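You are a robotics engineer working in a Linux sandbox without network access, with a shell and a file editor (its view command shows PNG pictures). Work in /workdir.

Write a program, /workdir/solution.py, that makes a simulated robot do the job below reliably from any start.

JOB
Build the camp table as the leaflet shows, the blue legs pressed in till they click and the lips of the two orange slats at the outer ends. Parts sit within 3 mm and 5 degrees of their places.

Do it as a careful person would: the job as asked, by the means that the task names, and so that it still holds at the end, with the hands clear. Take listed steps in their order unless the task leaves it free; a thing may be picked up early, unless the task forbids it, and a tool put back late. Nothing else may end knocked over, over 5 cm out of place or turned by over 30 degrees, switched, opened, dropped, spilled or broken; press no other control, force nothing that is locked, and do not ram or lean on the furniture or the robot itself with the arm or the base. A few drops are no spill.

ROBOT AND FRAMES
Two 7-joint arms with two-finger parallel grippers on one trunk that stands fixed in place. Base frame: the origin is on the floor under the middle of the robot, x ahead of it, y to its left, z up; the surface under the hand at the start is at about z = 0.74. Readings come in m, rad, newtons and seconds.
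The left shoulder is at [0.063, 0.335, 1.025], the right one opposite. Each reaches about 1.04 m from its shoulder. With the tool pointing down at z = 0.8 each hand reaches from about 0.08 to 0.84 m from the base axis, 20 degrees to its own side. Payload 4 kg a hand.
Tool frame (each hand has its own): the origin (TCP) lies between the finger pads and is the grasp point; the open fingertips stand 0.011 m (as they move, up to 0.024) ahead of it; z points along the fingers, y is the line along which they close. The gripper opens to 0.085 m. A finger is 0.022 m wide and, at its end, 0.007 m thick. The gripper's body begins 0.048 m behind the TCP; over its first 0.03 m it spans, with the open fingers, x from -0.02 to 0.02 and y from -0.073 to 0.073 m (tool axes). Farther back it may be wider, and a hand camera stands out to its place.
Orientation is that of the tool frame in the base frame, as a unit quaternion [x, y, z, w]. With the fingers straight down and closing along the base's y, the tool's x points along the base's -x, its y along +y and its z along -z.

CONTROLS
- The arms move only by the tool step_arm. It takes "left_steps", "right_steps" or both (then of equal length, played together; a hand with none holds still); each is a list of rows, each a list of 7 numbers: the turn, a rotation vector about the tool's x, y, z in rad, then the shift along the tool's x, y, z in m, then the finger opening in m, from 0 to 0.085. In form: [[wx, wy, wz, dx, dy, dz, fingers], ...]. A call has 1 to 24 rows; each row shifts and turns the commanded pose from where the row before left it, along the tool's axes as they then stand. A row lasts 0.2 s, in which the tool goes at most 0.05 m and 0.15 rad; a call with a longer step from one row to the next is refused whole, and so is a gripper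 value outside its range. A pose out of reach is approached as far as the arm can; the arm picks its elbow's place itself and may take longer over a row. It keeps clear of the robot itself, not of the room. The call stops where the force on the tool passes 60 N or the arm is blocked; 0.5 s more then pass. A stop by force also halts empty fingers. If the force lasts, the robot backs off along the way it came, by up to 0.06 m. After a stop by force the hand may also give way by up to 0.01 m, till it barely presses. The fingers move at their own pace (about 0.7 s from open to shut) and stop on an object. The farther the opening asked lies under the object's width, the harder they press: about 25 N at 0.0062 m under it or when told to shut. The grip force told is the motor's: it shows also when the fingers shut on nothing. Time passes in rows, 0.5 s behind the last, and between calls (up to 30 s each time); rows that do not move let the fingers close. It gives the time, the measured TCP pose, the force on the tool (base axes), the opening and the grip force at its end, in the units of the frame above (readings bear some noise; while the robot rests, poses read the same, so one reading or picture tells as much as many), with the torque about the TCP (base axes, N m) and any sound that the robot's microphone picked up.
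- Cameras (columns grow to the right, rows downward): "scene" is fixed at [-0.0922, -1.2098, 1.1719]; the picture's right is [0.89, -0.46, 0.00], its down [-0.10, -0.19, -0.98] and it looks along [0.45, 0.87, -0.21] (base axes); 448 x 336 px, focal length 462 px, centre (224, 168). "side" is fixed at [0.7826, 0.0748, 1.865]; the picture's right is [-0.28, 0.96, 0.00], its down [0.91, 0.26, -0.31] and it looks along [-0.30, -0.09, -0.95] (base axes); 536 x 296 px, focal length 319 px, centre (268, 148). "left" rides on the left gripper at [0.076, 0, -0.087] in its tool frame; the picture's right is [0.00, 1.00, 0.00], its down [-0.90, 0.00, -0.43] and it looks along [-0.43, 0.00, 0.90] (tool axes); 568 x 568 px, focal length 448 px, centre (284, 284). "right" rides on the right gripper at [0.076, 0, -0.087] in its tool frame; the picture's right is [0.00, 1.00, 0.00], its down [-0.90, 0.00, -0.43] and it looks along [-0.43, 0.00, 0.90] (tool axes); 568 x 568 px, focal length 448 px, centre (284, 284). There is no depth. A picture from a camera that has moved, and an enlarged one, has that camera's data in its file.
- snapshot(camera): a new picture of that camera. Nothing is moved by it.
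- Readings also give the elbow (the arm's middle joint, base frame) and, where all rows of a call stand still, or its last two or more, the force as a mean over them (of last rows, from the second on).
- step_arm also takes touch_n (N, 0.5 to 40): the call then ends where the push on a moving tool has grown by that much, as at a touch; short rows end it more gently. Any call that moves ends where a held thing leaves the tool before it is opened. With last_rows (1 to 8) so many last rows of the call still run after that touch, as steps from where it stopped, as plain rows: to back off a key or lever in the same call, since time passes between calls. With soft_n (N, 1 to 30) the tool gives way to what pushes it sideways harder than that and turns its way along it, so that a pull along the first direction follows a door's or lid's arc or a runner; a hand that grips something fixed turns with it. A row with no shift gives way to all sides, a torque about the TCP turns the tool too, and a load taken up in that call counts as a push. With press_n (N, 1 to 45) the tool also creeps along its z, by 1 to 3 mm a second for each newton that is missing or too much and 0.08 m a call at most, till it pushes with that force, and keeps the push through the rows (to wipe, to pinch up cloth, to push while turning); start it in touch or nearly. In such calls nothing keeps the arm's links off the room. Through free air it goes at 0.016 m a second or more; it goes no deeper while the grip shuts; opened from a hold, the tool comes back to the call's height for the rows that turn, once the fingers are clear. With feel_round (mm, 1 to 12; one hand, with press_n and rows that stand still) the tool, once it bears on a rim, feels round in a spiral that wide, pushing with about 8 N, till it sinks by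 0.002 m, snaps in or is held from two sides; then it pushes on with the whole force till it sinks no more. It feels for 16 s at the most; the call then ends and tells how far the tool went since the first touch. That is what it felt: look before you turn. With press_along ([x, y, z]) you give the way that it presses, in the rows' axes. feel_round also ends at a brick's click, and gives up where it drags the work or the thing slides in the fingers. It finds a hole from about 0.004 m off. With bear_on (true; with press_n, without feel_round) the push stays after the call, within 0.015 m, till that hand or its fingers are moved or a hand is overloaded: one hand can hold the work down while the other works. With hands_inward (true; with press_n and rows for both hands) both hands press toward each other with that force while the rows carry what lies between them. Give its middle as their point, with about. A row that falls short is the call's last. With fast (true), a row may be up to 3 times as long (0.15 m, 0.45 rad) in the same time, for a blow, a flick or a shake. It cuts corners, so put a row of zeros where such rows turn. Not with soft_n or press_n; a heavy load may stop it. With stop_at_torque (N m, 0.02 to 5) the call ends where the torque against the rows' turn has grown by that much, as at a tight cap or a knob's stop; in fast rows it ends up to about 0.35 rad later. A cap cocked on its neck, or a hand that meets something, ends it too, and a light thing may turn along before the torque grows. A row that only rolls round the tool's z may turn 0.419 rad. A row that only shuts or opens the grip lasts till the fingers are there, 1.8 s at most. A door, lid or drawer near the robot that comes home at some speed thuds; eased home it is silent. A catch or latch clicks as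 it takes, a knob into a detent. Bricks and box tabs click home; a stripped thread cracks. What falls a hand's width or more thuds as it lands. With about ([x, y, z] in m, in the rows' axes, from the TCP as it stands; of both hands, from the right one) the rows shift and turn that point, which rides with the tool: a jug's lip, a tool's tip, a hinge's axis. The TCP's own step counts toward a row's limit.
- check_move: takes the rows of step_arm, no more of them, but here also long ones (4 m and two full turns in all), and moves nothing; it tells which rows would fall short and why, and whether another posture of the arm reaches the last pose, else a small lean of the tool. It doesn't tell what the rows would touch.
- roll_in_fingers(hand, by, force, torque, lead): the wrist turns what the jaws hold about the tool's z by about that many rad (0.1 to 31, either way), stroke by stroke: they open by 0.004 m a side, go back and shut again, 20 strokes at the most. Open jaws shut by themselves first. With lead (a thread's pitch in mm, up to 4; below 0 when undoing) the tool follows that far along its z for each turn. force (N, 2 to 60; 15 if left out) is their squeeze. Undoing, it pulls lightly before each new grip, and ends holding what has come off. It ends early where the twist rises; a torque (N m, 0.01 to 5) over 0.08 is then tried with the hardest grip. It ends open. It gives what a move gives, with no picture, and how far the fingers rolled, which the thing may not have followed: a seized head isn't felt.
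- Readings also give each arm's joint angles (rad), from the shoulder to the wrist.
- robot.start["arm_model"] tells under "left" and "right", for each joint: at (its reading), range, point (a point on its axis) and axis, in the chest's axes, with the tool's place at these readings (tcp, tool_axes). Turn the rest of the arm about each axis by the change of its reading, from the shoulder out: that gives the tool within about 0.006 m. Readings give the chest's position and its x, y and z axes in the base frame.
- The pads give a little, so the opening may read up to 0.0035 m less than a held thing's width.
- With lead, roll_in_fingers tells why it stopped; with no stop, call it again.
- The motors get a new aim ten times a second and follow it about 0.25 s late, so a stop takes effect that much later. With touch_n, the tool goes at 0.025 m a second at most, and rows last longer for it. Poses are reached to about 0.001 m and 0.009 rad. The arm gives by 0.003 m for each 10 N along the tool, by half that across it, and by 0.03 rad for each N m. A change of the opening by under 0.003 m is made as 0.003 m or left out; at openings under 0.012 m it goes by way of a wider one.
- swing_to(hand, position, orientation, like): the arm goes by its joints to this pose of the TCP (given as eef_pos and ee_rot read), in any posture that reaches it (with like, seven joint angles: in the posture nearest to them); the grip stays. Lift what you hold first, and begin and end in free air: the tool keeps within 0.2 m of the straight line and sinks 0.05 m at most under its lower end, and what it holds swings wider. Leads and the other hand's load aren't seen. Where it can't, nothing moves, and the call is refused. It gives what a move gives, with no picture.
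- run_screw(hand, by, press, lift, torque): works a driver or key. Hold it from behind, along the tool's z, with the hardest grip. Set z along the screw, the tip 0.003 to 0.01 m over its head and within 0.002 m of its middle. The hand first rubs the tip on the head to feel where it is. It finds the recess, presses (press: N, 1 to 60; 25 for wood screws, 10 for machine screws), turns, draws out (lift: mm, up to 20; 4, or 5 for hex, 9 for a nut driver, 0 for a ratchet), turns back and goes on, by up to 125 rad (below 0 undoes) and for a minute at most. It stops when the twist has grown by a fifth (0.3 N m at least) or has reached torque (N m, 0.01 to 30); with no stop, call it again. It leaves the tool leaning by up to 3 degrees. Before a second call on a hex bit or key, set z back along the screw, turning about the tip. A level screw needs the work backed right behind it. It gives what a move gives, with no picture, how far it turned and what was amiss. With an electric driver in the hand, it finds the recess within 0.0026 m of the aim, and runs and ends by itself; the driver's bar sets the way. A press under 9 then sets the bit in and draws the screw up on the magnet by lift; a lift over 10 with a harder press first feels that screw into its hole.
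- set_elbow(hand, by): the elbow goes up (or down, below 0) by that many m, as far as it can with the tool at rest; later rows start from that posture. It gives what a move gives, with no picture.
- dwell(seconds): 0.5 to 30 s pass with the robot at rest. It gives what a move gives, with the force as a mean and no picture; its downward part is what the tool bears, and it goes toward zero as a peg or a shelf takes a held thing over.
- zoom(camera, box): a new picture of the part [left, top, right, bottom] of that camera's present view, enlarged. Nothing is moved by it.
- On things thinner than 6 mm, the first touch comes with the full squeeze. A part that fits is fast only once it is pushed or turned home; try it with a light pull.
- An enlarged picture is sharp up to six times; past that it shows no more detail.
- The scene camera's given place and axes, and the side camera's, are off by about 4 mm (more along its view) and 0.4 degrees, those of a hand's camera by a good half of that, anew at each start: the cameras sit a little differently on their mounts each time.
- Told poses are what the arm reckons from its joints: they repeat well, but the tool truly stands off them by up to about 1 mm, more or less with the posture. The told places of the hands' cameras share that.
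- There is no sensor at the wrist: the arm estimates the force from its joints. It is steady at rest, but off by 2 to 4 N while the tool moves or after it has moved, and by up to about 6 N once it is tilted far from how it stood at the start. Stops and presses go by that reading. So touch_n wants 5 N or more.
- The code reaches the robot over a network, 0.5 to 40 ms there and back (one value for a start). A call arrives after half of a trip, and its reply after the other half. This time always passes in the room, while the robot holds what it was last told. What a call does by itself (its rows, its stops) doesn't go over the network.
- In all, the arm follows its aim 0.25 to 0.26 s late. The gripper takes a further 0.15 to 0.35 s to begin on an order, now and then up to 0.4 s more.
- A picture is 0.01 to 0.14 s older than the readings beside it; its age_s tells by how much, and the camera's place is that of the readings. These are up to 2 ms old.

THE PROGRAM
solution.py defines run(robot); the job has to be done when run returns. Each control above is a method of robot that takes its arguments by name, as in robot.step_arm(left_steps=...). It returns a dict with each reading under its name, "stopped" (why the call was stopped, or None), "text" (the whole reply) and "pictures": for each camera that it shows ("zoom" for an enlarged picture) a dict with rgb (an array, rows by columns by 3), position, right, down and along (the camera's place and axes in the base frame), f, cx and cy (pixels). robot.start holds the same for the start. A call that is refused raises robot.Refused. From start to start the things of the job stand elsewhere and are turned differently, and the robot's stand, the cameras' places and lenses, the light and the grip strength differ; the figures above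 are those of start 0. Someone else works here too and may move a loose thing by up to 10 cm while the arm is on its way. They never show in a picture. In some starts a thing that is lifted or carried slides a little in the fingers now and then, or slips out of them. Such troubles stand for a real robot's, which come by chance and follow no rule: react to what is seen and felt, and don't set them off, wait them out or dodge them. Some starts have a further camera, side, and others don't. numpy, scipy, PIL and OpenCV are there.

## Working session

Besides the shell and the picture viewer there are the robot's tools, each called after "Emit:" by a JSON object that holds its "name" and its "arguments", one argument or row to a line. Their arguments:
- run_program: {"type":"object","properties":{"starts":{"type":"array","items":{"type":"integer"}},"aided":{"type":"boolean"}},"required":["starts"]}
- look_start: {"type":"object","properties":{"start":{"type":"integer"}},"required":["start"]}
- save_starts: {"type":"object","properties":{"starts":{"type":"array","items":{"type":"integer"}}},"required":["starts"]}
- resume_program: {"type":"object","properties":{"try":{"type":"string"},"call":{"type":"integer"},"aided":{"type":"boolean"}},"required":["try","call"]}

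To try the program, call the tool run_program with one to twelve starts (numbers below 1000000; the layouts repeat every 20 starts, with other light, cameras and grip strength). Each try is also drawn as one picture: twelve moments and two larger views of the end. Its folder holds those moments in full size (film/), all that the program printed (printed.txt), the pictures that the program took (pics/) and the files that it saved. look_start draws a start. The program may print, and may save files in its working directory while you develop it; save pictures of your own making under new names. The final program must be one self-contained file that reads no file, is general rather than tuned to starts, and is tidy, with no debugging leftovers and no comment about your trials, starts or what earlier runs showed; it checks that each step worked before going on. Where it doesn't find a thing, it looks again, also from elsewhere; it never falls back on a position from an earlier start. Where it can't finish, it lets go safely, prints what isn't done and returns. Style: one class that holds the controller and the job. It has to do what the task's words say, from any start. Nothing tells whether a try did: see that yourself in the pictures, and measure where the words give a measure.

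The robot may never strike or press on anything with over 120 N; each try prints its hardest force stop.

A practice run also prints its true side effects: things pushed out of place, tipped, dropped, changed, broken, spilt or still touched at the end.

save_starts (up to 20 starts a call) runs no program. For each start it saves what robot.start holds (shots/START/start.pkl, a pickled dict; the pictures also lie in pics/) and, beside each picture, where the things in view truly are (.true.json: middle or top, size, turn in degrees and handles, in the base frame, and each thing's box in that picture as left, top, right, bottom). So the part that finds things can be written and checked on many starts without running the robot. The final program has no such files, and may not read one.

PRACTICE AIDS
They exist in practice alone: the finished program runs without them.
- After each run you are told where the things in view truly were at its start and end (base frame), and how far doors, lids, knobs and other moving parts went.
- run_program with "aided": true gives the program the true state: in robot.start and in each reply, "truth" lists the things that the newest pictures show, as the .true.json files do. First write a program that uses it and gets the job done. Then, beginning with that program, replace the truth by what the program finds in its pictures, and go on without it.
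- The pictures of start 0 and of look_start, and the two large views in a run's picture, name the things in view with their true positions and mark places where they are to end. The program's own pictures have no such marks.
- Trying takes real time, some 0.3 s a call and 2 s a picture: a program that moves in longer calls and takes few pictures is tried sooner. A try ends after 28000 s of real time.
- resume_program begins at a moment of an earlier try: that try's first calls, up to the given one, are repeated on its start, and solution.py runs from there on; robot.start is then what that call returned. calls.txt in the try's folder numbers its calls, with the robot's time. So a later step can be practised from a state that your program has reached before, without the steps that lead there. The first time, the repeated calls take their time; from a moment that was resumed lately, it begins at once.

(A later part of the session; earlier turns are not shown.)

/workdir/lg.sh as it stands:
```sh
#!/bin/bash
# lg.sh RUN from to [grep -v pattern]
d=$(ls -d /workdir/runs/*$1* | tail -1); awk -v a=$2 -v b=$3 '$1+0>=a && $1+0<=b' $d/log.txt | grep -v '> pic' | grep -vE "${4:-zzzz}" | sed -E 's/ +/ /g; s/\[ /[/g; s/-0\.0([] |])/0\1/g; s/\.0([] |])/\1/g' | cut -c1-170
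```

View /workdir/runs/025_start121/film.png

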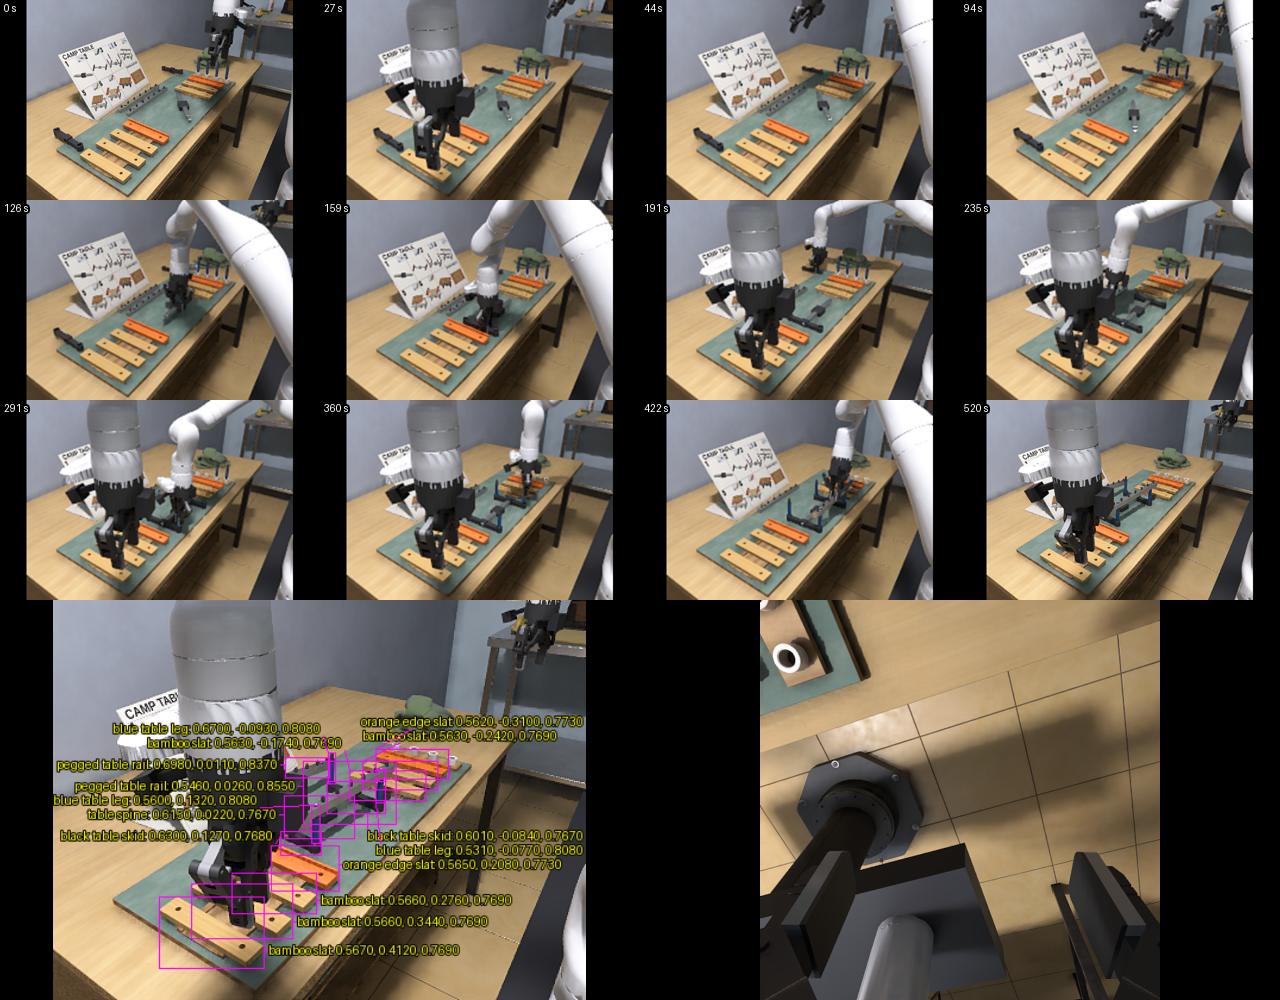

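```bash
cd /workdir; cp -r src old/src_025; wc -l src/*.py; ./lg.sh 025_start130 488 660 | cut -c1-220 | head -220
```

```text
   339 src/a_geometry.py
   417 src/b_vision.py
   197 src/c_plan.py
   250 src/d1_moving.py
   120 src/d2_looking.py
   231 src/d3_finding.py
   242 src/d4_places.py
   206 src/d5_handling.py
   264 src/d6_job.py
  2266 total
 488 take_stock 4 items 
 488 fit spine+10 v4 [533.9 -11 767|0 0 89.9] d [-0.1 -0.4 -0. ] 0.1 n6705 s0.53 x0.58 
 488 find_parts 4 items 
 488 sfit bamboo v4 [557.9 177.3 770.3|4.8 -0.1 178.4] d [-0.7 -10.2 -12.2] 4.8 n765 s0.75 x0.80 
 488 weight 77 bamboo[557.9 177.3 770.3|4.8 -0.1 178.4]
 488 sfit bamboo v4 [557.9 177.3 770.3|4.8 -0.1 178.4] d [-0.3 7.8 -12.2] 4.8 n765 s0.75 x0.80 
 488 weight 77 bamboo[557.9 177.3 770.3|4.8 -0.1 178.4]
 488 sfit bamboo v4 [533.4 -10.4 862.5|-3.5 -0.1 -0.2] d [0.1 8.8 -14.5] 3.5 n281 s0.88 x0.82 
 488 sfit bamboo v4 [533.3 -10.1 862.9|-0.4 -0.2 -0.1] d [-0.1 -8.9 -14.1] 0.5 n269 s0.89 x0.84 
 488 sfit bamboo v4 [563.6 382 768.6|0 0 -1.5] d [0.5 8.9 -14.3] 0.1 n355 s0.85 x0.80 
 488 sfit bamboo v4 [563.4 381.8 769|-0.1 0.3 -1.4] d [-0.1 -9.3 -13.9] 0.4 n276 s0.85 x0.76 
 488 sfit bamboo v4 [534.3 32.3 863|0 -0.2 0.1] d [-0.1 8.9 -14. ] 0.2 n502 s0.83 x0.78 
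 488 sfit bamboo v4 [534.1 32.1 863.9|-2.8 0.3 0.1] d [-0.2 -9.3 -13.1] 2.8 n506 s0.85 x0.74 
 488 weight 363 bamboo[534.1 32.1 863.9|-2.8 0.3 0.1]
 488 sfit bamboo v4 [540.7 126.7 760.9|-0.5 -0.1 -0.5] d [2. 1.1 -0. ] 0.8 n700 s0.78 x0.83 
 488 weight 406 bamboo[540.7 126.7 760.9|-0.5 -0.1 -0.5]
 488 sfit bamboo v4 [541.3 118.1 768.5|89.2 0.1 -0.5] d [2.6 -7.5 -5.5] 0.9 n644 s0.32 x0.57 
 488 sfit bamboo v4 [506.7 127 761.1|-0.4 -0.1 -0.5] d [-2. 1.4 0.1] 0.7 n722 s0.42 x0.12 
 488 sfit bamboo v4 [515.3 143 774.4|89.6 -0.1 -0.7] d [6.6 17.4 0.5] 0.8 n716 s0.22 x0.08 BAD
 488 sfit bamboo v4 [480.8 127.2 760.9|-0.4 -0.2 -0.5] d [-0.9 -1.4 -0.1] 2.6 n839 s0.31 x0.09 
 488 sfit bamboo v4 [486.3 143.4 774.5|89.7 0 -0.8] d [4.6 14.8 0.5] 2.2 n804 s0.18 x0.06 BAD
 488 sfit bamboo v4 [528.8 262.3 761.9|0.2 0.1 -90.9] d [-0.9 4.7 -7.1] 0.9 n264 s0.34 x0.59 
 488 sfit bamboo v4 [518.6 256.6 775.2|82.1 5.7 -90.8] d [-11.2 -1. -6.8] 9.7 n304 s0.34 x0.60 
 488 sfit bamboo v4 [556.7 154.5 773.6|90.8 0.5 -1.2] d [3. 10.9 -0.3] 1.5 n530 s0.40 x0.15 
 488 sfit bamboo v4 [498.8 155.6 774.1|91 0.2 -0.8] d [11.1 12. 0.1] 1.3 n665 s0.34 x0.25 
 488 sfit bamboo v4 [597.4 242.8 779.3|112.2 -4.8 -93.3] d [7.7 -2.8 -2.3] 11.5 n616 s0.36 x0.44 
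 488 weight 26 bamboo[597.4 242.8 779.3|112.2 -4.8 -93.3]
 488 sfit bamboo v4 [747.4 -6.1 773.9|90 0 -91.4] d [1.7 0.3 -0.1] 1.4 n380 s0.12 x0.00 BAD
 488 sfit bamboo v4 [540.7 126.7 760.9|-0.5 -0.2 -0.5] d [-1. -4.9 -0. ] 0.8 n700 s0.77 x0.83 
 488 weight 405 bamboo[540.7 126.7 760.9|-0.5 -0.2 -0.5]
 488 sfit bamboo v4 [541.6 142.8 774.6|89.7 0.1 -0.5] d [-0.1 11.2 0.6] 0.6 n703 s0.27 x0.28 BAD
 488 sfit bamboo v4 [580.5 253.7 783.9|3 -3.8 -92.4] d [-0.2 5.1 4. ] 4.9 n742 s0.34 x0.58 
 488 sfit bamboo v4 [583.4 254.3 788.3|110.9 -4.5 -93.2] d [2.7 5.7 -4.2] 12.1 n710 s0.29 x0.48 BAD
 488 sfit bamboo v4 [414.2 210.9 747.5|-0.5 -0.1 -91.4] d [7.5 -10.7 1.5] 1.5 n626 s0.22 x0.03 BAD
 488 sfit bamboo v4 [390.5 218.5 757.3|90.7 -0.1 -90] d [-16.2 -3.1 -1.7] 0.7 n685 s0.15 x0.04 BAD
 488 sfit bamboo v4 [536.1 255 783.2|-5.1 4 87.8] d [0.4 3.4 3.3] 6.1 n655 s0.35 x0.63 
 488 sfit bamboo v4 [524.4 254.7 776|122 4.6 88.3] d [-11.3 3.1 -16.4] 2.8 n557 s0.37 x0.57 
 488 weight 44 bamboo[524.4 254.7 776|122 4.6 88.3]
 488 sfit bamboo v4 [734.8 27.3 760.2|0 0 -91.4] d [-7.9 0.7 -0.8] 1.4 n409 s0.14 x0.00 BAD
 488 sfit bamboo v4 [741.1 266.5 760.3|0 0 -91.4] d [-7.6 -0.1 -0.6] 1.4 n364 s0.12 x0.00 BAD
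 488 sfit bamboo v4 [496.5 145.1 844.8|-15.1 22.1 -5.6] d [-0.2 4.5 -0.5] 16 n732 s0.26 x0.17 BAD
 488 sfit bamboo v4 [497.3 136.3 838.1|125.8 34.2 10.6] d [0.5 -4.3 -4.5] 12.6 n713 s0.17 x0.10 BAD
 488 sfit bamboo v4 [546.6 243.5 785|1.6 9.1 89.3] d [-1.1 12.9 3.3] 3.3 n715 s0.25 x0.53 BAD
 488 sfit bamboo v4 [542.2 244.9 795.8|131.3 6.2 89.9] d [-5.6 14.3 1.6] 9.4 n681 s0.26 x0.50 BAD
 488 sfit bamboo v4 [544.7 209.7 786.4|5.4 -7.4 -90] d [-3. 0.1 3.1] 5.4 n744 s0.13 x0.24 BAD
 488 sfit bamboo v4 [538.2 213.6 800.9|89.9 -9.6 -89.4] d [-9.5 4. 4.2] 0.9 n667 s0.11 x0.37 BAD
 488 check_built 4 items 
 488 fit bamboo v4 [533.3 -10.2 862.7|-0.5 -0.1 -0.1] d [-0. -0. -0.3] 0.6 n353 s0.84 x0.86 
 488 fit bamboo v4 [534.3 32.3 863|0 -0.1 0.1] d [-0.1 -0.1 0. ] 0.1 n503 s0.83 x0.78 
 488 check_loose 4 items 
 488 fit orange v4 [544.1 -339.8 769.3|0.4 0 178.4] d [0. 0. 0.] 0 n0 s0.00 x0.00 BAD
 488 fit orange v4 [557.9 177.9 769.1|0.2 -0.1 178.5] d [-0.4 -0.6 0.7] 0.2 n1087 s0.65 x0.80 
 488 fit bamboo v4 [546.1 -272 769.5|-0.5 0 -1.6] d [0. 0. 0.] 0 n0 s0.00 x0.00 BAD
 488 fit bamboo v4 [563.6 382.1 768.5|-0.1 0 -1.5] d [0.3 -0. -0.4] 0.1 n361 s0.86 x0.80 
 488 fit bamboo v4 [540.7 126.6 761|-1 -0.2 -0.6] d [-0. -0. 0.] 0.5 n702 s0.78 x0.83 
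 488 check_loose = False
 488 orange[544.1 -339.8 769.3|0.4 0 178.4] orange[557.9 177.9 769.1|0.2 -0.1 178.5] bamboo[546.1 -272 769.5|-0.5 0 -1.6] bamboo[563.6 382.1 768.5|-0.1 0 -1.5] bamboo[540
 488 mat [592.5 -24.1 755|0 0 -1.6] ['[833.2 -9.7 740|0 0 12.6]']
 488 finish_started 
 488 fill (bamboo,2) t=524 clock=614
 488 shift_aside bamboo[540.7 126.6 761|-1 -0.2 -0.6] [534.1 73.6 871|0 0 0.2] 
 488 shove bamboo[540.7 126.6 761|-1 -0.2 -0.6] 
 489 > l 18 [599.5 137.4 891.1|179.8 -30.1 -90.8] F [0.5 -0.1 0.4] w 0 q7 1.46 
 490 > l 4 [651.8 137.3 810.8|179.6 -30.1 -90.6] F [1. -1.3 0.4] w 0 q7 1.50 
 491 > l 1 [651.6 137.5 811|179.8 -30 -90.6] F [0.9 -1. 0.3] w 0 q7 1.50 thud
 492 > l 4 [651.8 137.1 781.5|179.8 -30 -90.6] F [0.8 -0.4 0.2] w 0 q7 1.52 
 493 > l 17 [571.8 138.1 781.4|179.8 -30 -90.6] F [0.2 -1. 0.3] w 0 q7 1.52 
 494 > l 1 [576.9 137.9 781.8|179.8 -30 -90.6] F [-0.4 -0.6 -0.2] w 0 q7 1.52 
 495 > l 1 [576.6 138.6 811.8|179.7 -29.9 -90.6] F [1. -0.4 -0.1] w 0 q7 1.50 
 496 > l 22 [360.1 46.8 1010.5|179.8 -24.7 -0.3] F [1.1 -1.2 -0.4] w 84.8 q7 -1.27 
 499 > l 4 [495.1 47.1 1009.6|179.9 -24.6 0.1] F [1.1 -1.1 0.8] w 84.8 q7 -0.91 
 502 > l 4 [494.1 207.3 1009.9|179.6 -24.7 0.1] F [1.4 -0.5 0.6] w 84.8 q7 -0.49 
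 505 > l 4 [360.6 207.2 1010.4|179.8 -24.8 0.1] F [1.6 -1. 0.3] w 84.8 q7 -0.84 
 507 take_stock 4 items 
 507 fit spine+10 v4 [532.8 -10.6 767|0 0 89.9] d [-1.2 0.4 0. ] 0 n6318 s0.04 x0.04 BAD
 507 fit spine+10 v4 [492.6 48.5 767|0 0 92.6] d [-41.3 59.5 -0. ] 2.7 n6284 s0.08 x0.08 BAD
 507 find_parts 4 items 
 507 check_built 4 items 
 507 fit bamboo v4 [533.1 -10.6 862.9|0 0 0] d [-0.2 -0.4 -0.1] 0.3 n371 s0.04 x0.03 BAD
 507 fit bamboo v4 [532.8 31.1 863|0 0 0.7] d [-1.5 -1.2 -0. ] 0.6 n518 s0.05 x0.09 BAD
 507 fit rail v4 [603.3 -12.2 847.6|0 0.1 89.3] d [-0.4 -2.1 -0.4] 0.3 n610 s0.02 x0.05 BAD
 507 fit rail v4 [461.6 -8.9 847.6|0 0.1 90.3] d [-1.9 1.7 -0.4] 0.6 n1013 s0.05 x0.07 BAD
 507 check_loose 4 items 
 507 fit orange v4 [544.1 -339.8 769.3|0.4 0 178.4] d [0. 0. 0.] 0 n0 s0.00 x0.00 BAD
 507 fit orange v4 [558.1 178 769.5|0.4 -0.3 178.4] d [0.1 0. 0.3] 0.4 n1108 s0.62 x0.67 
 507 fit bamboo v4 [535.1 -9.4 861.3|-1.1 -2 -1.3] d [1.8 0.8 -1.7] 2.5 n343 s0.05 x0.08 BAD
 507 fit bamboo v4 [546.1 -272 769.5|-0.5 0 -1.6] d [0. 0. 0.] 0 n0 s0.00 x0.00 BAD
 507 fit bamboo v4 [563.6 382.2 768.7|-0.1 0.5 -1.4] d [0.1 0.1 0.2] 0.5 n378 s0.82 x0.74 
 507 fit rail v4 [603.4 -10.9 847|1.4 1.7 89.6] d [-0.3 -0.7 -1. ] 2.3 n697 s0.02 x0.04 BAD
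 507 fit rail v4 [461.9 -11.4 848.2|-0.3 -3.4 91] d [-1.7 -0.8 0.2] 3.6 n1155 s0.06 x0.10 BAD
 507 fit bamboo v4 [538.8 32.8 864.6|0.4 3.2 -0.4] d [4.4 0.4 1.6] 3.2 n525 s0.08 x0.20 BAD
 507 fit bamboo v4 [464.7 123.1 761|-0.7 -0.1 3.1] d [0. -3.9 0.1] 3.7 n814 s0.74 x0.77 
 507 check_loose = True
 507 find_parts 4 items 
 507 sfit bamboo v4 [558.1 177.9 769.6|1.4 -0.4 178.5] d [-0.2 -9. -13.8] 1.5 n676 s0.69 x0.74 
 507 sfit bamboo v4 [558 177.1 770.7|10.6 -0.2 178.4] d [0.2 8.1 -12.8] 10.6 n498 s0.75 x0.66 
 507 weight 50 bamboo[558 177.1 770.7|10.6 -0.2 178.4]
 507 sfit bamboo v4 [563.6 382.1 768.9|-0.1 0.6 -1.3] d [0.2 8.9 -13.8] 0.6 n386 s0.82 x0.75 
 507 sfit bamboo v4 [563.6 382.1 768.8|0 0.6 -1.3] d [-0.2 -9. -13.9] 0.6 n382 s0.82 x0.74 
 507 sfit bamboo v4 [464.7 123.2 761.3|0.1 0 3.1] d [-0.5 9. -13.8] 0.1 n813 s0.74 x0.78 
 507 sfit bamboo v4 [464.7 123.2 761.3|0.1 0 3.1] d [0.5 -8.9 -13.8] 0.1 n813 s0.74 x0.78 
 507 sfit bamboo v4 [589.5 267.6 768.2|0 0 -91.5] d [-0.2 10. -0.8] 1.5 n325 s0.30 x0.52 
 507 sfit bamboo v4 [601.4 253.5 777.2|102.3 -4 -92.3] d [11.7 -4.1 -4.8] 13.1 n468 s0.40 x0.47 
 507 weight 33 bamboo[601.4 253.5 777.2|102.3 -4 -92.3]
 507 sfit bamboo v4 [528.2 262.5 759.9|-0.3 0 88.6] d [1.5 1.9 -9.1] 1.6 n284 s0.34 x0.00 
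 507 sfit bamboo v4 [516.3 257.3 782.1|93.2 -0.1 88.6] d [-10.4 -3.3 0.1] 3.6 n567 s0.37 x0.41 
 507 weight 43 bamboo[516.3 257.3 782.1|93.2 -0.1 88.6]
 507 sfit bamboo v4 [589.8 291.1 769.6|0 -0.2 88.5] d [0.1 3.5 0.6] 1.5 n557 s0.29 x0.42 BAD
 507 sfit bamboo v4 [601.7 291.2 779.7|77.9 -0.4 88.9] d [12. 3.6 -2.3] 12.3 n409 s0.51 x0.44 
 507 weight 52 bamboo[601.7 291.2 779.7|77.9 -0.4 88.9]
 507 sfit bamboo v4 [417.1 327.3 753.9|-5.8 -1.3 -90.7] d [1.3 -2.3 0.2] 14 n544 s0.25 x0.04 BAD
 507 sfit bamboo v4 [404.7 326.5 758.5|90.4 -0.1 -89.9] d [-11. -3.1 -0.5] 0.4 n454 s0.36 x0.18 
 507 sfit bamboo v4 [529 292.5 761|0.4 0.3 -91.5] d [2.3 1.9 -8. ] 1.6 n345 s0.36 x0.39 
 507 weight 26 bamboo[529 292.5 761|0.4 0.3 -91.5]
 507 sfit bamboo v4 [517.1 294 783.7|86.6 2 -91.2] d [-9.6 3.4 1.7] 4.1 n590 s0.39 x0.33 
 507 weight 60 bamboo[517.1 294 783.7|86.6 2 -91.2]
 507 sfit bamboo v4 [415.5 234.1 760.3|8.2 -0.2 -91.6] d [-0.2 3.5 5.7] 13.9 n642 s0.37 x0.37 
 507 weight 94 bamboo[415.5 234.1 760.3|8.2 -0.2 -91.6]
 507 sfit bamboo v4 [403.7 235.3 755.8|90.1 0.4 -90.6] d [-12. 4.7 -3.2] 0.7 n599 s0.30 x0.20 
 507 sfit bamboo v4 [601.3 250.8 778.1|102.3 1.5 -90.9] d [2.6 2.2 -3.8] 12.4 n429 s0.40 x0.33 
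 507 weight 34 bamboo[601.3 250.8 778.1|102.3 1.5 -90.9]
 507 sfit bamboo v4 [601.4 273.4 779.3|102.2 0.1 -91.4] d [2.7 0.8 -2.7] 12.3 n394 s0.40 x0.01 
 507 sfit bamboo v4 [610.6 404.4 785.8|120 -1.1 -2.2] d [-0.1 5.8 3.8] 30 n320 s0.56 x0.01 
 507 sfit bamboo v4 [635 403.7 785.8|120 2.4 -0.2] d [0.3 8.1 5.1] 30 n304 s0.58 x0.01 
 507 sfit bamboo v4 [494.1 398.2 778.2|120.2 -2.5 -3] d [0.4 -3.4 -1.5] 5.1 n331 s0.50 x0.28 
 507 sfit bamboo v4 [544.9 395.4 780.5|120.1 1 -1] d [0.2 -3.2 -1.1] 2.4 n325 s0.62 x0.19 
 507 sfit bamboo v4 [586.7 253.5 779.4|-1.6 0.6 -91.3] d [0. 1.9 -1.3] 7.9 n553 s0.31 x0.58 
 507 sfit bamboo v4 [594.1 254.5 784.6|120.6 -4.8 -92.5] d [7.3 2.9 -8.6] 3.7 n501 s0.32 x0.34 
 507 sfit bamboo v4 [567.7 254.1 779.5|-1.4 0.6 -91.2] d [5. 2.5 -1.2] 7.9 n623 s0.32 x0.65 
 507 sfit bamboo v4 [577.7 255.3 789.5|119.8 -5.2 -94.2] d [15. 3.7 -3.8] 5.3 n682 s0.28 x0.46 BAD
 507 sfit bamboo v4 [523.4 255.7 782|-15.5 2.7 87.7] d [-6.3 1.1 1.9] 16.1 n654 s0.29 x0.40 BAD
 507 sfit bamboo v4 [516.2 257.3 782.7|93.3 0.6 88.6] d [-13.5 2.7 -10.4] 7.3 n569 s0.37 x0.41 
 507 weight 42 bamboo[516.2 257.3 782.7|93.3 0.6 88.6]
 507 sfit bamboo v4 [585.9 291.4 787|-2.8 4.8 -90.3] d [-0.8 9.8 4.9] 5.6 n609 s0.26 x0.40 BAD
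 507 sfit bamboo v4 [599.7 291.2 787.9|101 0 -91.2] d [13. 9.6 -7.3] 11.1 n440 s0.51 x0.44 
 507 weight 60 bamboo[599.7 291.2 787.9|101 0 -91.2]
 507 sfit bamboo v4 [416.7 320.9 746.1|-0.1 0 89] d [4. 0.3 0.1] 2 n546 s0.24 x0.01 BAD
 507 sfit bamboo v4 [404.7 326.3 758.4|89.6 0.1 90.1] d [-8. 5.7 -0.5] 3.2 n461 s0.35 x0.17 
 507 sfit bamboo v4 [530.2 256.6 789.2|1.2 5.2 -91.8] d [0.5 -16. 7. ] 5.6 n470 s0.24 x0.47 BAD
 507 sfit bamboo v4 [516.7 276.1 782.6|86.6 0.2 -91.4] d [-13. 3.5 -12.5] 3.7 n574 s0.32 x0.01 
 507 sfit bamboo v4 [576.7 243.3 777.4|4.1 -12.7 -93.7] d [-1. 9.7 -4.7] 6.8 n748 s0.21 x0.32 BAD
 507 sfit bamboo v4 [598.7 241.6 785.7|100.5 -5.2 -92.5] d [21. 8. -9.4] 10.9 n476 s0.37 x0.24 
 507 weight 19 bamboo[598.7 241.6 785.7|100.5 -5.2 -92.5]
 507 sfit bamboo v4 [576.9 253.9 781.1|8.8 1 -90.9] d [-0.8 -9.7 3.8] 10.7 n572 s0.32 x0.51 
 507 sfit bamboo v4 [579 255.4 789.9|94 -6.2 -94.7] d [1.3 -8.2 -0.3] 6 n679 s0.21 x0.47 BAD
 507 sfit bamboo v4 [529.1 244.4 780.8|3.1 11.8 89.6] d [-6.6 10.8 -1.4] 5.3 n781 s0.32 x0.49 
 507 sfit bamboo v4 [516.2 234.1 792.2|93.6 11.8 89.2] d [-19.5 0.5 -2.8] 5.4 n715 s0.23 x0.24 BAD
 507 sfit bamboo v4 [416.8 301 748.3|0 0.1 89.4] d [7.1 -4.6 2.3] 2.4 n546 s0.25 x0.00 BAD
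 507 sfit bamboo v4 [404.7 305.4 758.6|89.6 0.1 90.1] d [-5. -0.2 -0.4] 3.1 n487 s0.32 x0.00 
 507 sfit bamboo v4 [475.6 -61 765.7|-2.9 -14.7 -37.6] d [5.8 -0.6 -8.1] 6.7 n574 s0.20 x0.14 BAD
 507 sfit bamboo v4 [466.2 -69.7 787.6|79.5 -11.6 -46.4] d [-3.5 -9.3 3. ] 21.1 n479 s0.18 x0.14 BAD
 507 sfit bamboo v4 [415.3 233.4 756.7|-14.3 -0.2 -91.4] d [8.6 14.8 -4.1] 16.9 n577 s0.36 x0.16 
 507 sfit bamboo v4 [415.6 223.2 768.2|132.1 -7.3 -91.9] d [8.9 4.6 -5.8] 10.2 n727 s0.18 x0.11 BAD
 507 sfit bamboo v4 [564.4 210.4 783.6|1.4 -9.8 -94.6] d [-1.3 -5.2 -0.2] 4.6 n789 s0.11 x0.10 BAD
 507 sfit bamboo v4 [568.5 220.4 807.2|94.9 -6.2 -94.7] d [2.8 4.8 10.6] 6.9 n690 s0.16 x0.11 BAD
 507 sfit bamboo v4 [472.5 -58.4 770.8|-2.3 -11.5 -37.7] d [2.8 -10. -1.5] 2.9 n580 s0.20 x0.16 BAD
 507 sfit bamboo v4 [474.9 -42.9 787|87.6 -9.8 -37.8] d [5.2 5.5 3.1] 10.3 n550 s0.27 x0.19 BAD
 507 sfit bamboo v4 [528.1 209.5 778|-3.4 -8.6 -90.7] d [-4.6 -6.1 -5.7] 3.6 n786 s0.18 x0.17 BAD
 507 sfit bamboo v4 [515.5 212.4 787.6|86.1 -17.1 -90.3] d [-17.2 -3.2 -9. ] 9 n737 s0.25 x0.40 BAD
 507 sfit bamboo v4 [565.5 254.2 779.5|-1.8 0.6 -91.1] d [-0.2 2.6 -1.2] 7.9 n605 s0.30 x0.63 
 507 sfit bamboo v4 [577.8 255.3 789.3|119.8 -5 -94.2] d [12.1 3.7 -4. ] 5.3 n677 s0.28 x0.44 BAD
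 507 sfit bamboo v4 [501.6 292 772.5|1.2 -8.1 -1.2] d [10.9 -1.6 5.3] 2.7 n438 s0.15 x0.47 BAD
 507 sfit bamboo v4 [500.1 294.9 781.4|55.3 -8.8 0.9] d [9.4 1.3 2.8] 5.6 n426 s0.09 x0.30 BAD
 507 sfit bamboo v4 [416.6 272.3 748.1|0.2 -0.1 -90.6] d [12.9 2.7 2.1] 0.6 n582 s0.29 x0.09 BAD
 507 sfit bamboo v4 [403.7 274.3 755.6|90 0.2 -90.5] d [0. 4.7 -3.4] 0.6 n517 s0.34 x0.09 
 507 sfit rail v4 [530.5 32.5 764.2|0 -0.1 53.2] d [-5.2 -3.1 0.2] 2.2 n1796 s0.05 x0.05 BAD
 507 sfit rail v4 [411.4 -122.6 767.9|-0.5 -8.1 52] d [1.7 0.8 5. ] 3.3 n731 s0.17 x0.20 BAD
 507 sfit rail v4 [411.4 -122.4 768.1|87 -8.2 52.4] d [1.7 1. 5.7] 4.5 n621 s0.24 x0.27 BAD
 507 sfit rail v4 [409.8 -122 772.6|178.2 -6.1 51.6] d [0.1 1.4 0.2] 2.2 n281 s0.36 x0.52 
 507 sfit rail v4 [410.3 -122.5 770.7|-91.2 -6.6 51.7] d [0.6 0.9 8.2] 2 n690 s0.19 x0.26 BAD
 507 sfit rail v4 [411.5 -122.5 768|-1.3 -8.2 52.2] d [1.8 -5.1 5.1] 3.6 n732 s0.17 x0.20 BAD
 507 sfit rail v4 [411.9 -123.4 762.1|87.5 -2.8 52.4] d [2.2 -6. -0.4] 3.6 n653 s0.24 x0.23 BAD
 507 sfit rail v4 [410.1 -122.1 772.3|176.5 -6.5 51.9] d [0.4 -4.7 -0.2] 3.8 n291 s0.37 x0.53 
 507 weight 14 rail[410.1 -122.1 772.3|176.5 -6.5 51.9]
 507 sfit rail v4 [410.8 -123.1 765.8|-92 -1 51.9] d [1.1 -5.7 3.3] 4.5 n796 s0.19 x0.20 BAD
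 507 shift_aside bamboo[464.7 123.1 761|-0.7 -0.1 3.1] [534.1 73.6 871|0 0 0.2] 
 507 shove bamboo[464.7 123.1 761|-0.7 -0.1 3.1] 
 507 SETBACK the bamboo can't be taken where it lies
 507 withdraw 
 507 review 
 508 > l 3 [359.8 127.6 1009.1|-179.9 -25 0] F [0.9 0.2 0.9] w 84.8 q7 -1.15 
 511 > l 1 [390 127 1010|-179.9 -25 0] F [1.3 -1. 0.4] w 84.8 q7 -1.07 
 514 > l 5 [390.9 286.9 1010.1|-179.9 -25 0] F [0.9 -1.1 0.8] w 84.8 q7 -0.43 
 517 > l 1 [360.2 287.5 1009.7|-179.9 -25.2 0] F [0.1 -1.7 1.3] w 84.8 q7 -0.50 
 520 > l 10 [423.8 -90.7 1009.3|-179.9 -25 0] F [-1. -0.4 0.3] w 84.8 q7 -1.34 
 523 > l 4 [562.4 -91.4 1009.3|-179.9 -25 0] F [0.9 -0.7 1.1] w 84.8 q7 -1.05 
 526 > l 5 [563 68.1 1008.8|-179.9 -25 0] F [0.3 -0.9 0.9] w 84.8 q7 -0.88 
 529 > l 4 [423.4 68.4 1009.3|-179.8 -25.1 -0.2] F [1.6 -0.9 0.4] w 84.8 q7 -1.16 
 531 take_stock 8 items 
 531 fit spine+6 v8 [532 -10 767|0 0 90.4] d [-2. 1. -0.] 0.5 n10684 s0.05 x0.08 BAD
 531 fit spine+6 v8 [554.2 52.7 767|0 0 95.4] d [20.3 63.7 -0. ] 5.5 n11191 s0.09 x0.11 BAD
 531 find_parts 8 items 
 531 sfit bamboo v8 [558.3 178.2 768.8|1.2 -0.1 178.5] d [-0.1 -8.8 -14.6] 1.2 n973 s0.64 x0.67 
 531 sfit bamboo v8 [558.2 178.2 768.9|1.4 -0.1 178.5] d [0.4 9.2 -14.5] 1.4 n944 s0.63 x0.66 
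 531 sfit bamboo v8 [545.7 -271.9 768.6|-0.3 0.4 -1.8] d [-0.2 9.1 -14.9] 0.5 n279 s0.74 x0.80 
 531 sfit bamboo v8 [545.7 -271.2 769.8|0.3 0.6 -2] d [-0.7 -8.2 -13.7] 0.7 n296 s0.72 x0.79 
 531 weight 167 bamboo[545.7 -271.2 769.8|0.3 0.6 -2]
 531 sfit bamboo v8 [563.1 378.8 778.5|-4.7 -4.7 -2.9] d [-0.3 5.6 -4.1] 6.8 n336 s0.70 x0.74 
 531 weight 180 bamboo[563.1 378.8 778.5|-4.7 -4.7 -2.9]
 531 sfit bamboo v8 [563 379.1 777.5|-4.2 -3.9 -2.7] d [-0.8 -12. -5.2] 5.9 n314 s0.70 x0.76 
 531 weight 171 bamboo[563 379.1 777.5|-4.2 -3.9 -2.7]
 531 sfit bamboo v8 [415.4 233.9 774.4|0.2 -0.1 -90] d [8.8 -0.4 0.1] 1.5 n1135 s0.23 x0.20 BAD
 531 sfit bamboo v8 [415.5 234 774|0.1 -0.1 -90.1] d [-9.1 0.2 -0.2] 1.5 n1135 s0.23 x0.20 BAD
 531 sfit bamboo v8 [464.6 123.2 760.7|0.1 0.1 3.1] d [0.9 0.6 -0.3] 0.2 n1294 s0.77 x0.72 
 531 weight 799 bamboo[464.6 123.2 760.7|0.1 0.1 3.1]
 531 sfit bamboo v8 [467.2 111.8 773.6|89.4 -0.2 3.2] d [3.5 -10.8 -0.4] 0.7 n1417 s0.21 x0.18 BAD
 531 sfit bamboo v8 [543.4 479.2 745.1|0 0.4 0.2] d [4.7 -3.4 -0.9] 0.5 n470 s0.24 x0.27 BAD
 531 sfit bamboo v8 [540.9 492.4 760.2|89.9 -0.3 -0.1] d [2.1 9.7 1.2] 0.3 n448 s0.21 x0.20 BAD
 531 sfit bamboo v8 [533.8 426.6 757.6|-24 0.3 -1.4] d [-10.9 -2. -0.4] 8.2 n423 s0.24 x0.10 BAD
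 531 sfit bamboo v8 [533.5 415.3 758.4|90 -0.3 -1.7] d [-11.2 -13.3 -0.6] 1.7 n384 s0.29 x0.26 BAD
 531 sfit bamboo v8 [526.8 264.6 763.7|-0.6 0 88.4] d [0. 1. -5.3] 1.6 n543 s0.38 x0.40 
 531 weight 65 bamboo[526.8 264.6 763.7|-0.6 0 88.4]
 531 sfit bamboo v8 [511.2 264.6 776.4|72.8 0 88.5] d [-15.5 1. -5.6] 17.2 n678 s0.36 x0.31 
 531 sfit bamboo v8 [574.6 262.6 767.4|0 0.1 -91.5] d [-0.1 2. -1.6] 1.5 n559 s0.34 x0.51 
 531 sfit bamboo v8 [588 262.3 777.8|94.1 1.9 -90.5] d [13.3 1.7 -4.2] 4.5 n789 s0.24 x0.24 BAD
 531 sfit bamboo v8 [493.1 429.3 752.4|-25 0.6 -1.3] d [-0.6 0.7 -5.3] 7.3 n448 s0.29 x0.31 BAD
 531 sfit bamboo v8 [493 416.5 758|90 -0.2 -1.7] d [-0.7 -12.1 -1. ] 1.7 n404 s0.28 x0.38 BAD
 531 sfit bamboo v8 [598.4 254.7 774|117.1 4.9 -88.9] d [11.7 -2.9 -8. ] 27.5 n535 s0.51 x0.52 
 531 weight 67 bamboo[598.4 254.7 774|117.1 4.9 -88.9]
 531 sfit bamboo v8 [752.4 175.4 773.9|90 0 -91.5] d [0.6 -1.2 -0.1] 1.5 n366 s0.11 x0.00 BAD
```

```bash
cd /workdir; cat src/d5_handling.py; ls runs 2>/dev/null | head; ls | head -50
```

```text
    # ------------------------------------------------------------ handling

    def loaded_hand(self):
        return next((hand for hand in HANDS if self.held[hand]), None)

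    def lose(self, part, why, decoy=False):
        """Gives up on a part's supposed place, so that it is searched for; not there again, if a decoy."""
        if not among(part, self.held.values()):
            self.forget(part)
            self.decoys += [part] * decoy
        raise Setback(why)

    def take(self, hand, part, way):
        """Looks at the part from two heights and closes the fingers on it, if the grasp still suits."""
        self.opening[hand] = way.opening
        views, planned = [], part.pose
        for back, doubts in zip((0.14, 0.075) if stands(part) else (0.11, 0.04), ((3, 9), (1.2, 4))):
            pose = within_reach(self.shoulder[hand], part.pose @ way.approach @ shift(z=-back))
            (self.glide if views else self.travel)(hand, pose)
            views.append(self.look(hand))
            result = self.measure_loose(part, views[-1:], *doubts)
            if not result.good:
                self.lose(part, f"the {part.kind} is no longer where it was", decoy=True)
            part.pose = result.poses[0]
        both = self.measure_loose(part, views, 1.2)
        if result.share < 0.4 and not both.good:
            self.lose(part, f"the {part.kind} is not clearly seen", decoy=True)
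        if both.share > 0.7 * result.share:
            part.pose = both.poses[0]
        if not self.loaded_hand():
            shifted = np.linalg.norm(skin_of(part) - apply(planned, part.shape.skin), axis=1).max() > 0.004
            if self.lies_otherwise(part, views) or (shifted and self.suits(part, way) == np.inf):
                self.back_off(hand, 0.03)
                return False
        tool = part.pose @ way.approach
        self.glide(hand, tool @ shift(z=0.008 - back), 0.02)
        self.move(hand, tool, 0.01, touch_n=10)
        if distance(self.tool(hand), tool) > 0.003:
            self.back_off(hand, 0.02, 0.01)
            raise Setback(f"the {hand} hand met something on its way to the {part.kind}")
        self.set_fingers(hand, 0)
        if abs(self.reading[hand + "_opening"] - way.width) > 0.003:
            self.set_fingers(hand, way.opening)
            self.lose(part, f"the {hand} hand missed the {part.kind}")
        if not self.loaded_hand():
            part.origin = part.pose
        part.grip, part.width, part.pressed = inverse(way.tool), way.width, False
        self.held[hand] = part
        return True

    def lies_otherwise(self, part, views):
        """Tells if the part is turned another way than thought, and corrects its pose then."""
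        pose, results = part.pose, []
        for rival in [np.eye(4), *RIVALS[part.kind]] if part.kind in RIVALS else ():
            part.pose = pose @ rival
            results.append(self.measure_loose(part, views, 3))
        better = [r for r in results if r.good and r.evidence > 1.1 * results[0].evidence]
        part.pose = max(better, key=lambda r: r.evidence).poses[0] if better else pose
        if part.kind == "skid":
            self.turn_right_side_up(part, views)
        if misfit(part.kind, part.pose, pose)[1] < 0.5:
            part.pose = pose
        return part.pose is not pose

    def way_out(self, hand):
        """The offsets by which the held part first gets out from under whatever overhangs it."""
        start, things = self.aim[hand], [part for part in self.parts if part is not self.held[hand]]
        points, high = apply(start, self.hand_points(hand)), 0.15 * UP

        def rubbing(a, b, things):
            steps = np.linspace(a, b, int(np.linalg.norm(b - a) / 0.005) + 2)[1:]
            return sum(0.002 - clearance(points + step, things, 0.002) for step in steps)

        least, offsets = 10 * rubbing(0 * UP, high, things) - 0.03, [0.03 * UP]
        for length, rise, eighths in itertools.product((0.015, 0.03, 0.05, 0.08), (0.035, 0.015, 0.001), range(8)):
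            up = rise * UP
            aside = up + length * (level(start) @ turn("z", eighths * np.pi / 4))[:3, 0]
            cost = length - rise / 10 if self.strain_at(hand, moved(start, aside)) < np.inf else np.inf
            for weight, *stroke in ((10, 0 * UP, up, things), (1, up, aside, things + self.fixtures),
                                    (10, aside, aside + high, things)):
                cost += weight * rubbing(*stroke) if cost < least else 0
            if cost < least:
                least, offsets = cost, [up, aside, aside + 0.02 * UP]
        return offsets

    def pick_up(self, plan):
        hand = plan.hand
        self.make_way_for(hand)
        if self.take(hand, plan.part, plan.way):
            start = self.aim[hand]
            for offset in self.way_out(hand):
                self.glide(hand, moved(start, offset), 0.015)

    def let_go(self, hand, spare=0.010):
        """Opens the fingers a little and draws them off the part."""
        part, self.held[hand] = self.held[hand], None
        self.set_fingers(hand, max(part.width, self.reading[hand + "_opening"]) + spare)
        self.back_off(hand, 0.075 if stands(part) else 0.04, 0.025)

    def set_down(self, hand, pose):
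        """Lays the held part down at that pose."""
        part = self.held[hand]
        self.travel(hand, moved(pose, 0.03 * UP) @ inverse(part.grip))
        if not self.succeeds(lambda: self.look(hand)) and not self.held[hand]:
            raise Setback(f"the {part.kind} was not laid down")
        tool = pose @ inverse(part.grip)
        self.glide(hand, moved(tool, 0.02 * UP))
        self.move(hand, tool, 0.01, touch_n=10)
        self.let_go(hand)
        if distance(part.pose, pose) > 0.005:
            raise Setback(f"the {part.kind} met something on its way down")

    def lay_aside(self, hand, then=None):
        """Lays the held part where there is room, if possible so that it can go on to a goal."""
        part = self.held[hand]
        if stands(new_part(part.kind, part.origin)):
            return self.set_down(hand, part.origin)
        ways = ways_to_lie("leg") if part.kind == "leg" else [np.eye(4), *QUARTER_ROLLS]
        way = min(ways, key=lambda w: (w @ inverse(part.grip))[2, 2])
        handy = [pose for pose in self.spare_places(part, way) for tool in [pose @ inverse(part.grip)]
                 if self.strain_at(hand, tool) + self.crowding(part, tool, part.width + 0.01) < np.inf]
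        if not handy and self.strain_at(hand, part.origin @ inverse(part.grip)) == np.inf:
            raise Setback(f"there is no room to lay the {part.kind} down")
        handy = handy or [part.origin]
        costs = []
        for part.pose in handy if then is not None else ():
            plan = self.plan(part, [then])
            costs.append(plan.cost if plan else np.inf)
        self.check_holds()
        self.set_down(hand, handy[np.argmin(costs or [0])])

    def shove(self, part):
        """Pushes a hemmed-in part to where the fingers fit round it."""
        plan = self.plan_shove(part)
        if not plan:
            self.lose(part, f"the {part.kind} can't be taken where it lies")
        hand = plan.hand
        self.make_way_for(hand)
        if self.poke(hand, plan.start, 0.03):
            self.move(hand, plan.end, 0.005, touch_n=15)
            pushed = (self.tool(hand) - plan.start)[:3, 3] * (1, 1, 0)
            part.pose = moved(part.pose, pushed - 0.005 * unit(pushed))
            self.move(hand, moved(self.aim[hand], -0.005 * unit(pushed)))
        self.glide(hand, moved(self.aim[hand], 0.03 * UP))
        self.take_stock(self.look_round(part.pose))

    def shift_aside(self, part, then=None):
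        """Moves a loose part to a spare place, or at least to where it can be taken."""
        way = ways_to_lie("leg")[0] if part.kind == "leg" else turn("x", side_toward(part.pose[2]) * np.pi / 2)
        plan = self.plan_any([part], self.spare_places(part, way))
        if not plan:
            return self.shove(part)
        self.pick_up(plan)
        if self.held[plan.hand]:
            self.lay_aside(plan.hand, then)

    def hand_over(self, plan):
        giver, part = plan.giver, self.held[plan.giver]
        for move in (self.travel, self.glide):
            move(giver, plan.meeting @ inverse(part.grip))
            self.look(giver)
        self.take(plan.taker, part, plan.way)
        self.let_go(giver, 0.02)
        self.back_off(giver, 0.08)
        self.park(giver)

    def regrasp(self, hand, goal):
        """Passes on or lays down a part that is held in a way that does not get it to the goal."""
        part = self.held[hand]
        way = grasp(inverse(part.grip), part.width, 0)
        handover = wrong_side(part.kind, -way.tool[:3, 2]) and self.plan_handover(part, hand, way)
        if handover:
            self.hand_over(handover)
        else:
            self.lay_aside(hand, goal)

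    def reach_for(self, kind, goal):
        """Picks up the part of that kind that is most in the way, else the handiest."""
        parts = sorted(self.loose(kind), key=lambda part: distance(part.pose, goal))
        if not parts:
            raise Setback(f"no loose {kind} is found")
        parts = list(filter(self.in_the_way, parts)) or parts
        if kind in SLATS:
            parts = [max(parts, key=lambda slat: slat.pose[2, 3] > self.mat.pose[2, 3] + 0.019)]
        plan = self.plan_any(parts, [goal])
        if not plan and wrong_side(kind, parts[0].pose[2]):
            plan = self.plan_turning(parts[0])
        if plan:
            self.pick_up(plan)
        else:
            self.shift_aside(parts[0], goal)

    def fetch(self, kind, goal):
        """Gets a part of that kind into a hand that can bring it to the goal."""
        for _ in range(10):
            hand = self.loaded_hand()
            if not hand:
                self.reach_for(kind, goal)
            elif self.held[hand].kind != kind:
                self.lay_aside(hand)
            elif (same := self.best_turn(hand, goal)) is None:
                self.regrasp(hand, goal)
            else:
                return hand, same
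        raise Setback(f"the {kind} could not be got into a hand")
002_start0
003_start0
004_start0
005_start20
005_start21
005_start22
005_start23
005_start24
005_start25
005_start26
dev.py
devdrop.py
devtail.py
dry.py
lg.sh
mk.sh
mkd.sh
mont.py
old
ov.py
pic.py
pics
q.sh
replay.py
runs
shots
solution.py
src
start0
t1.py
t2.py
t3.py
t_base.py
tmp
truth.py
vt.py
```

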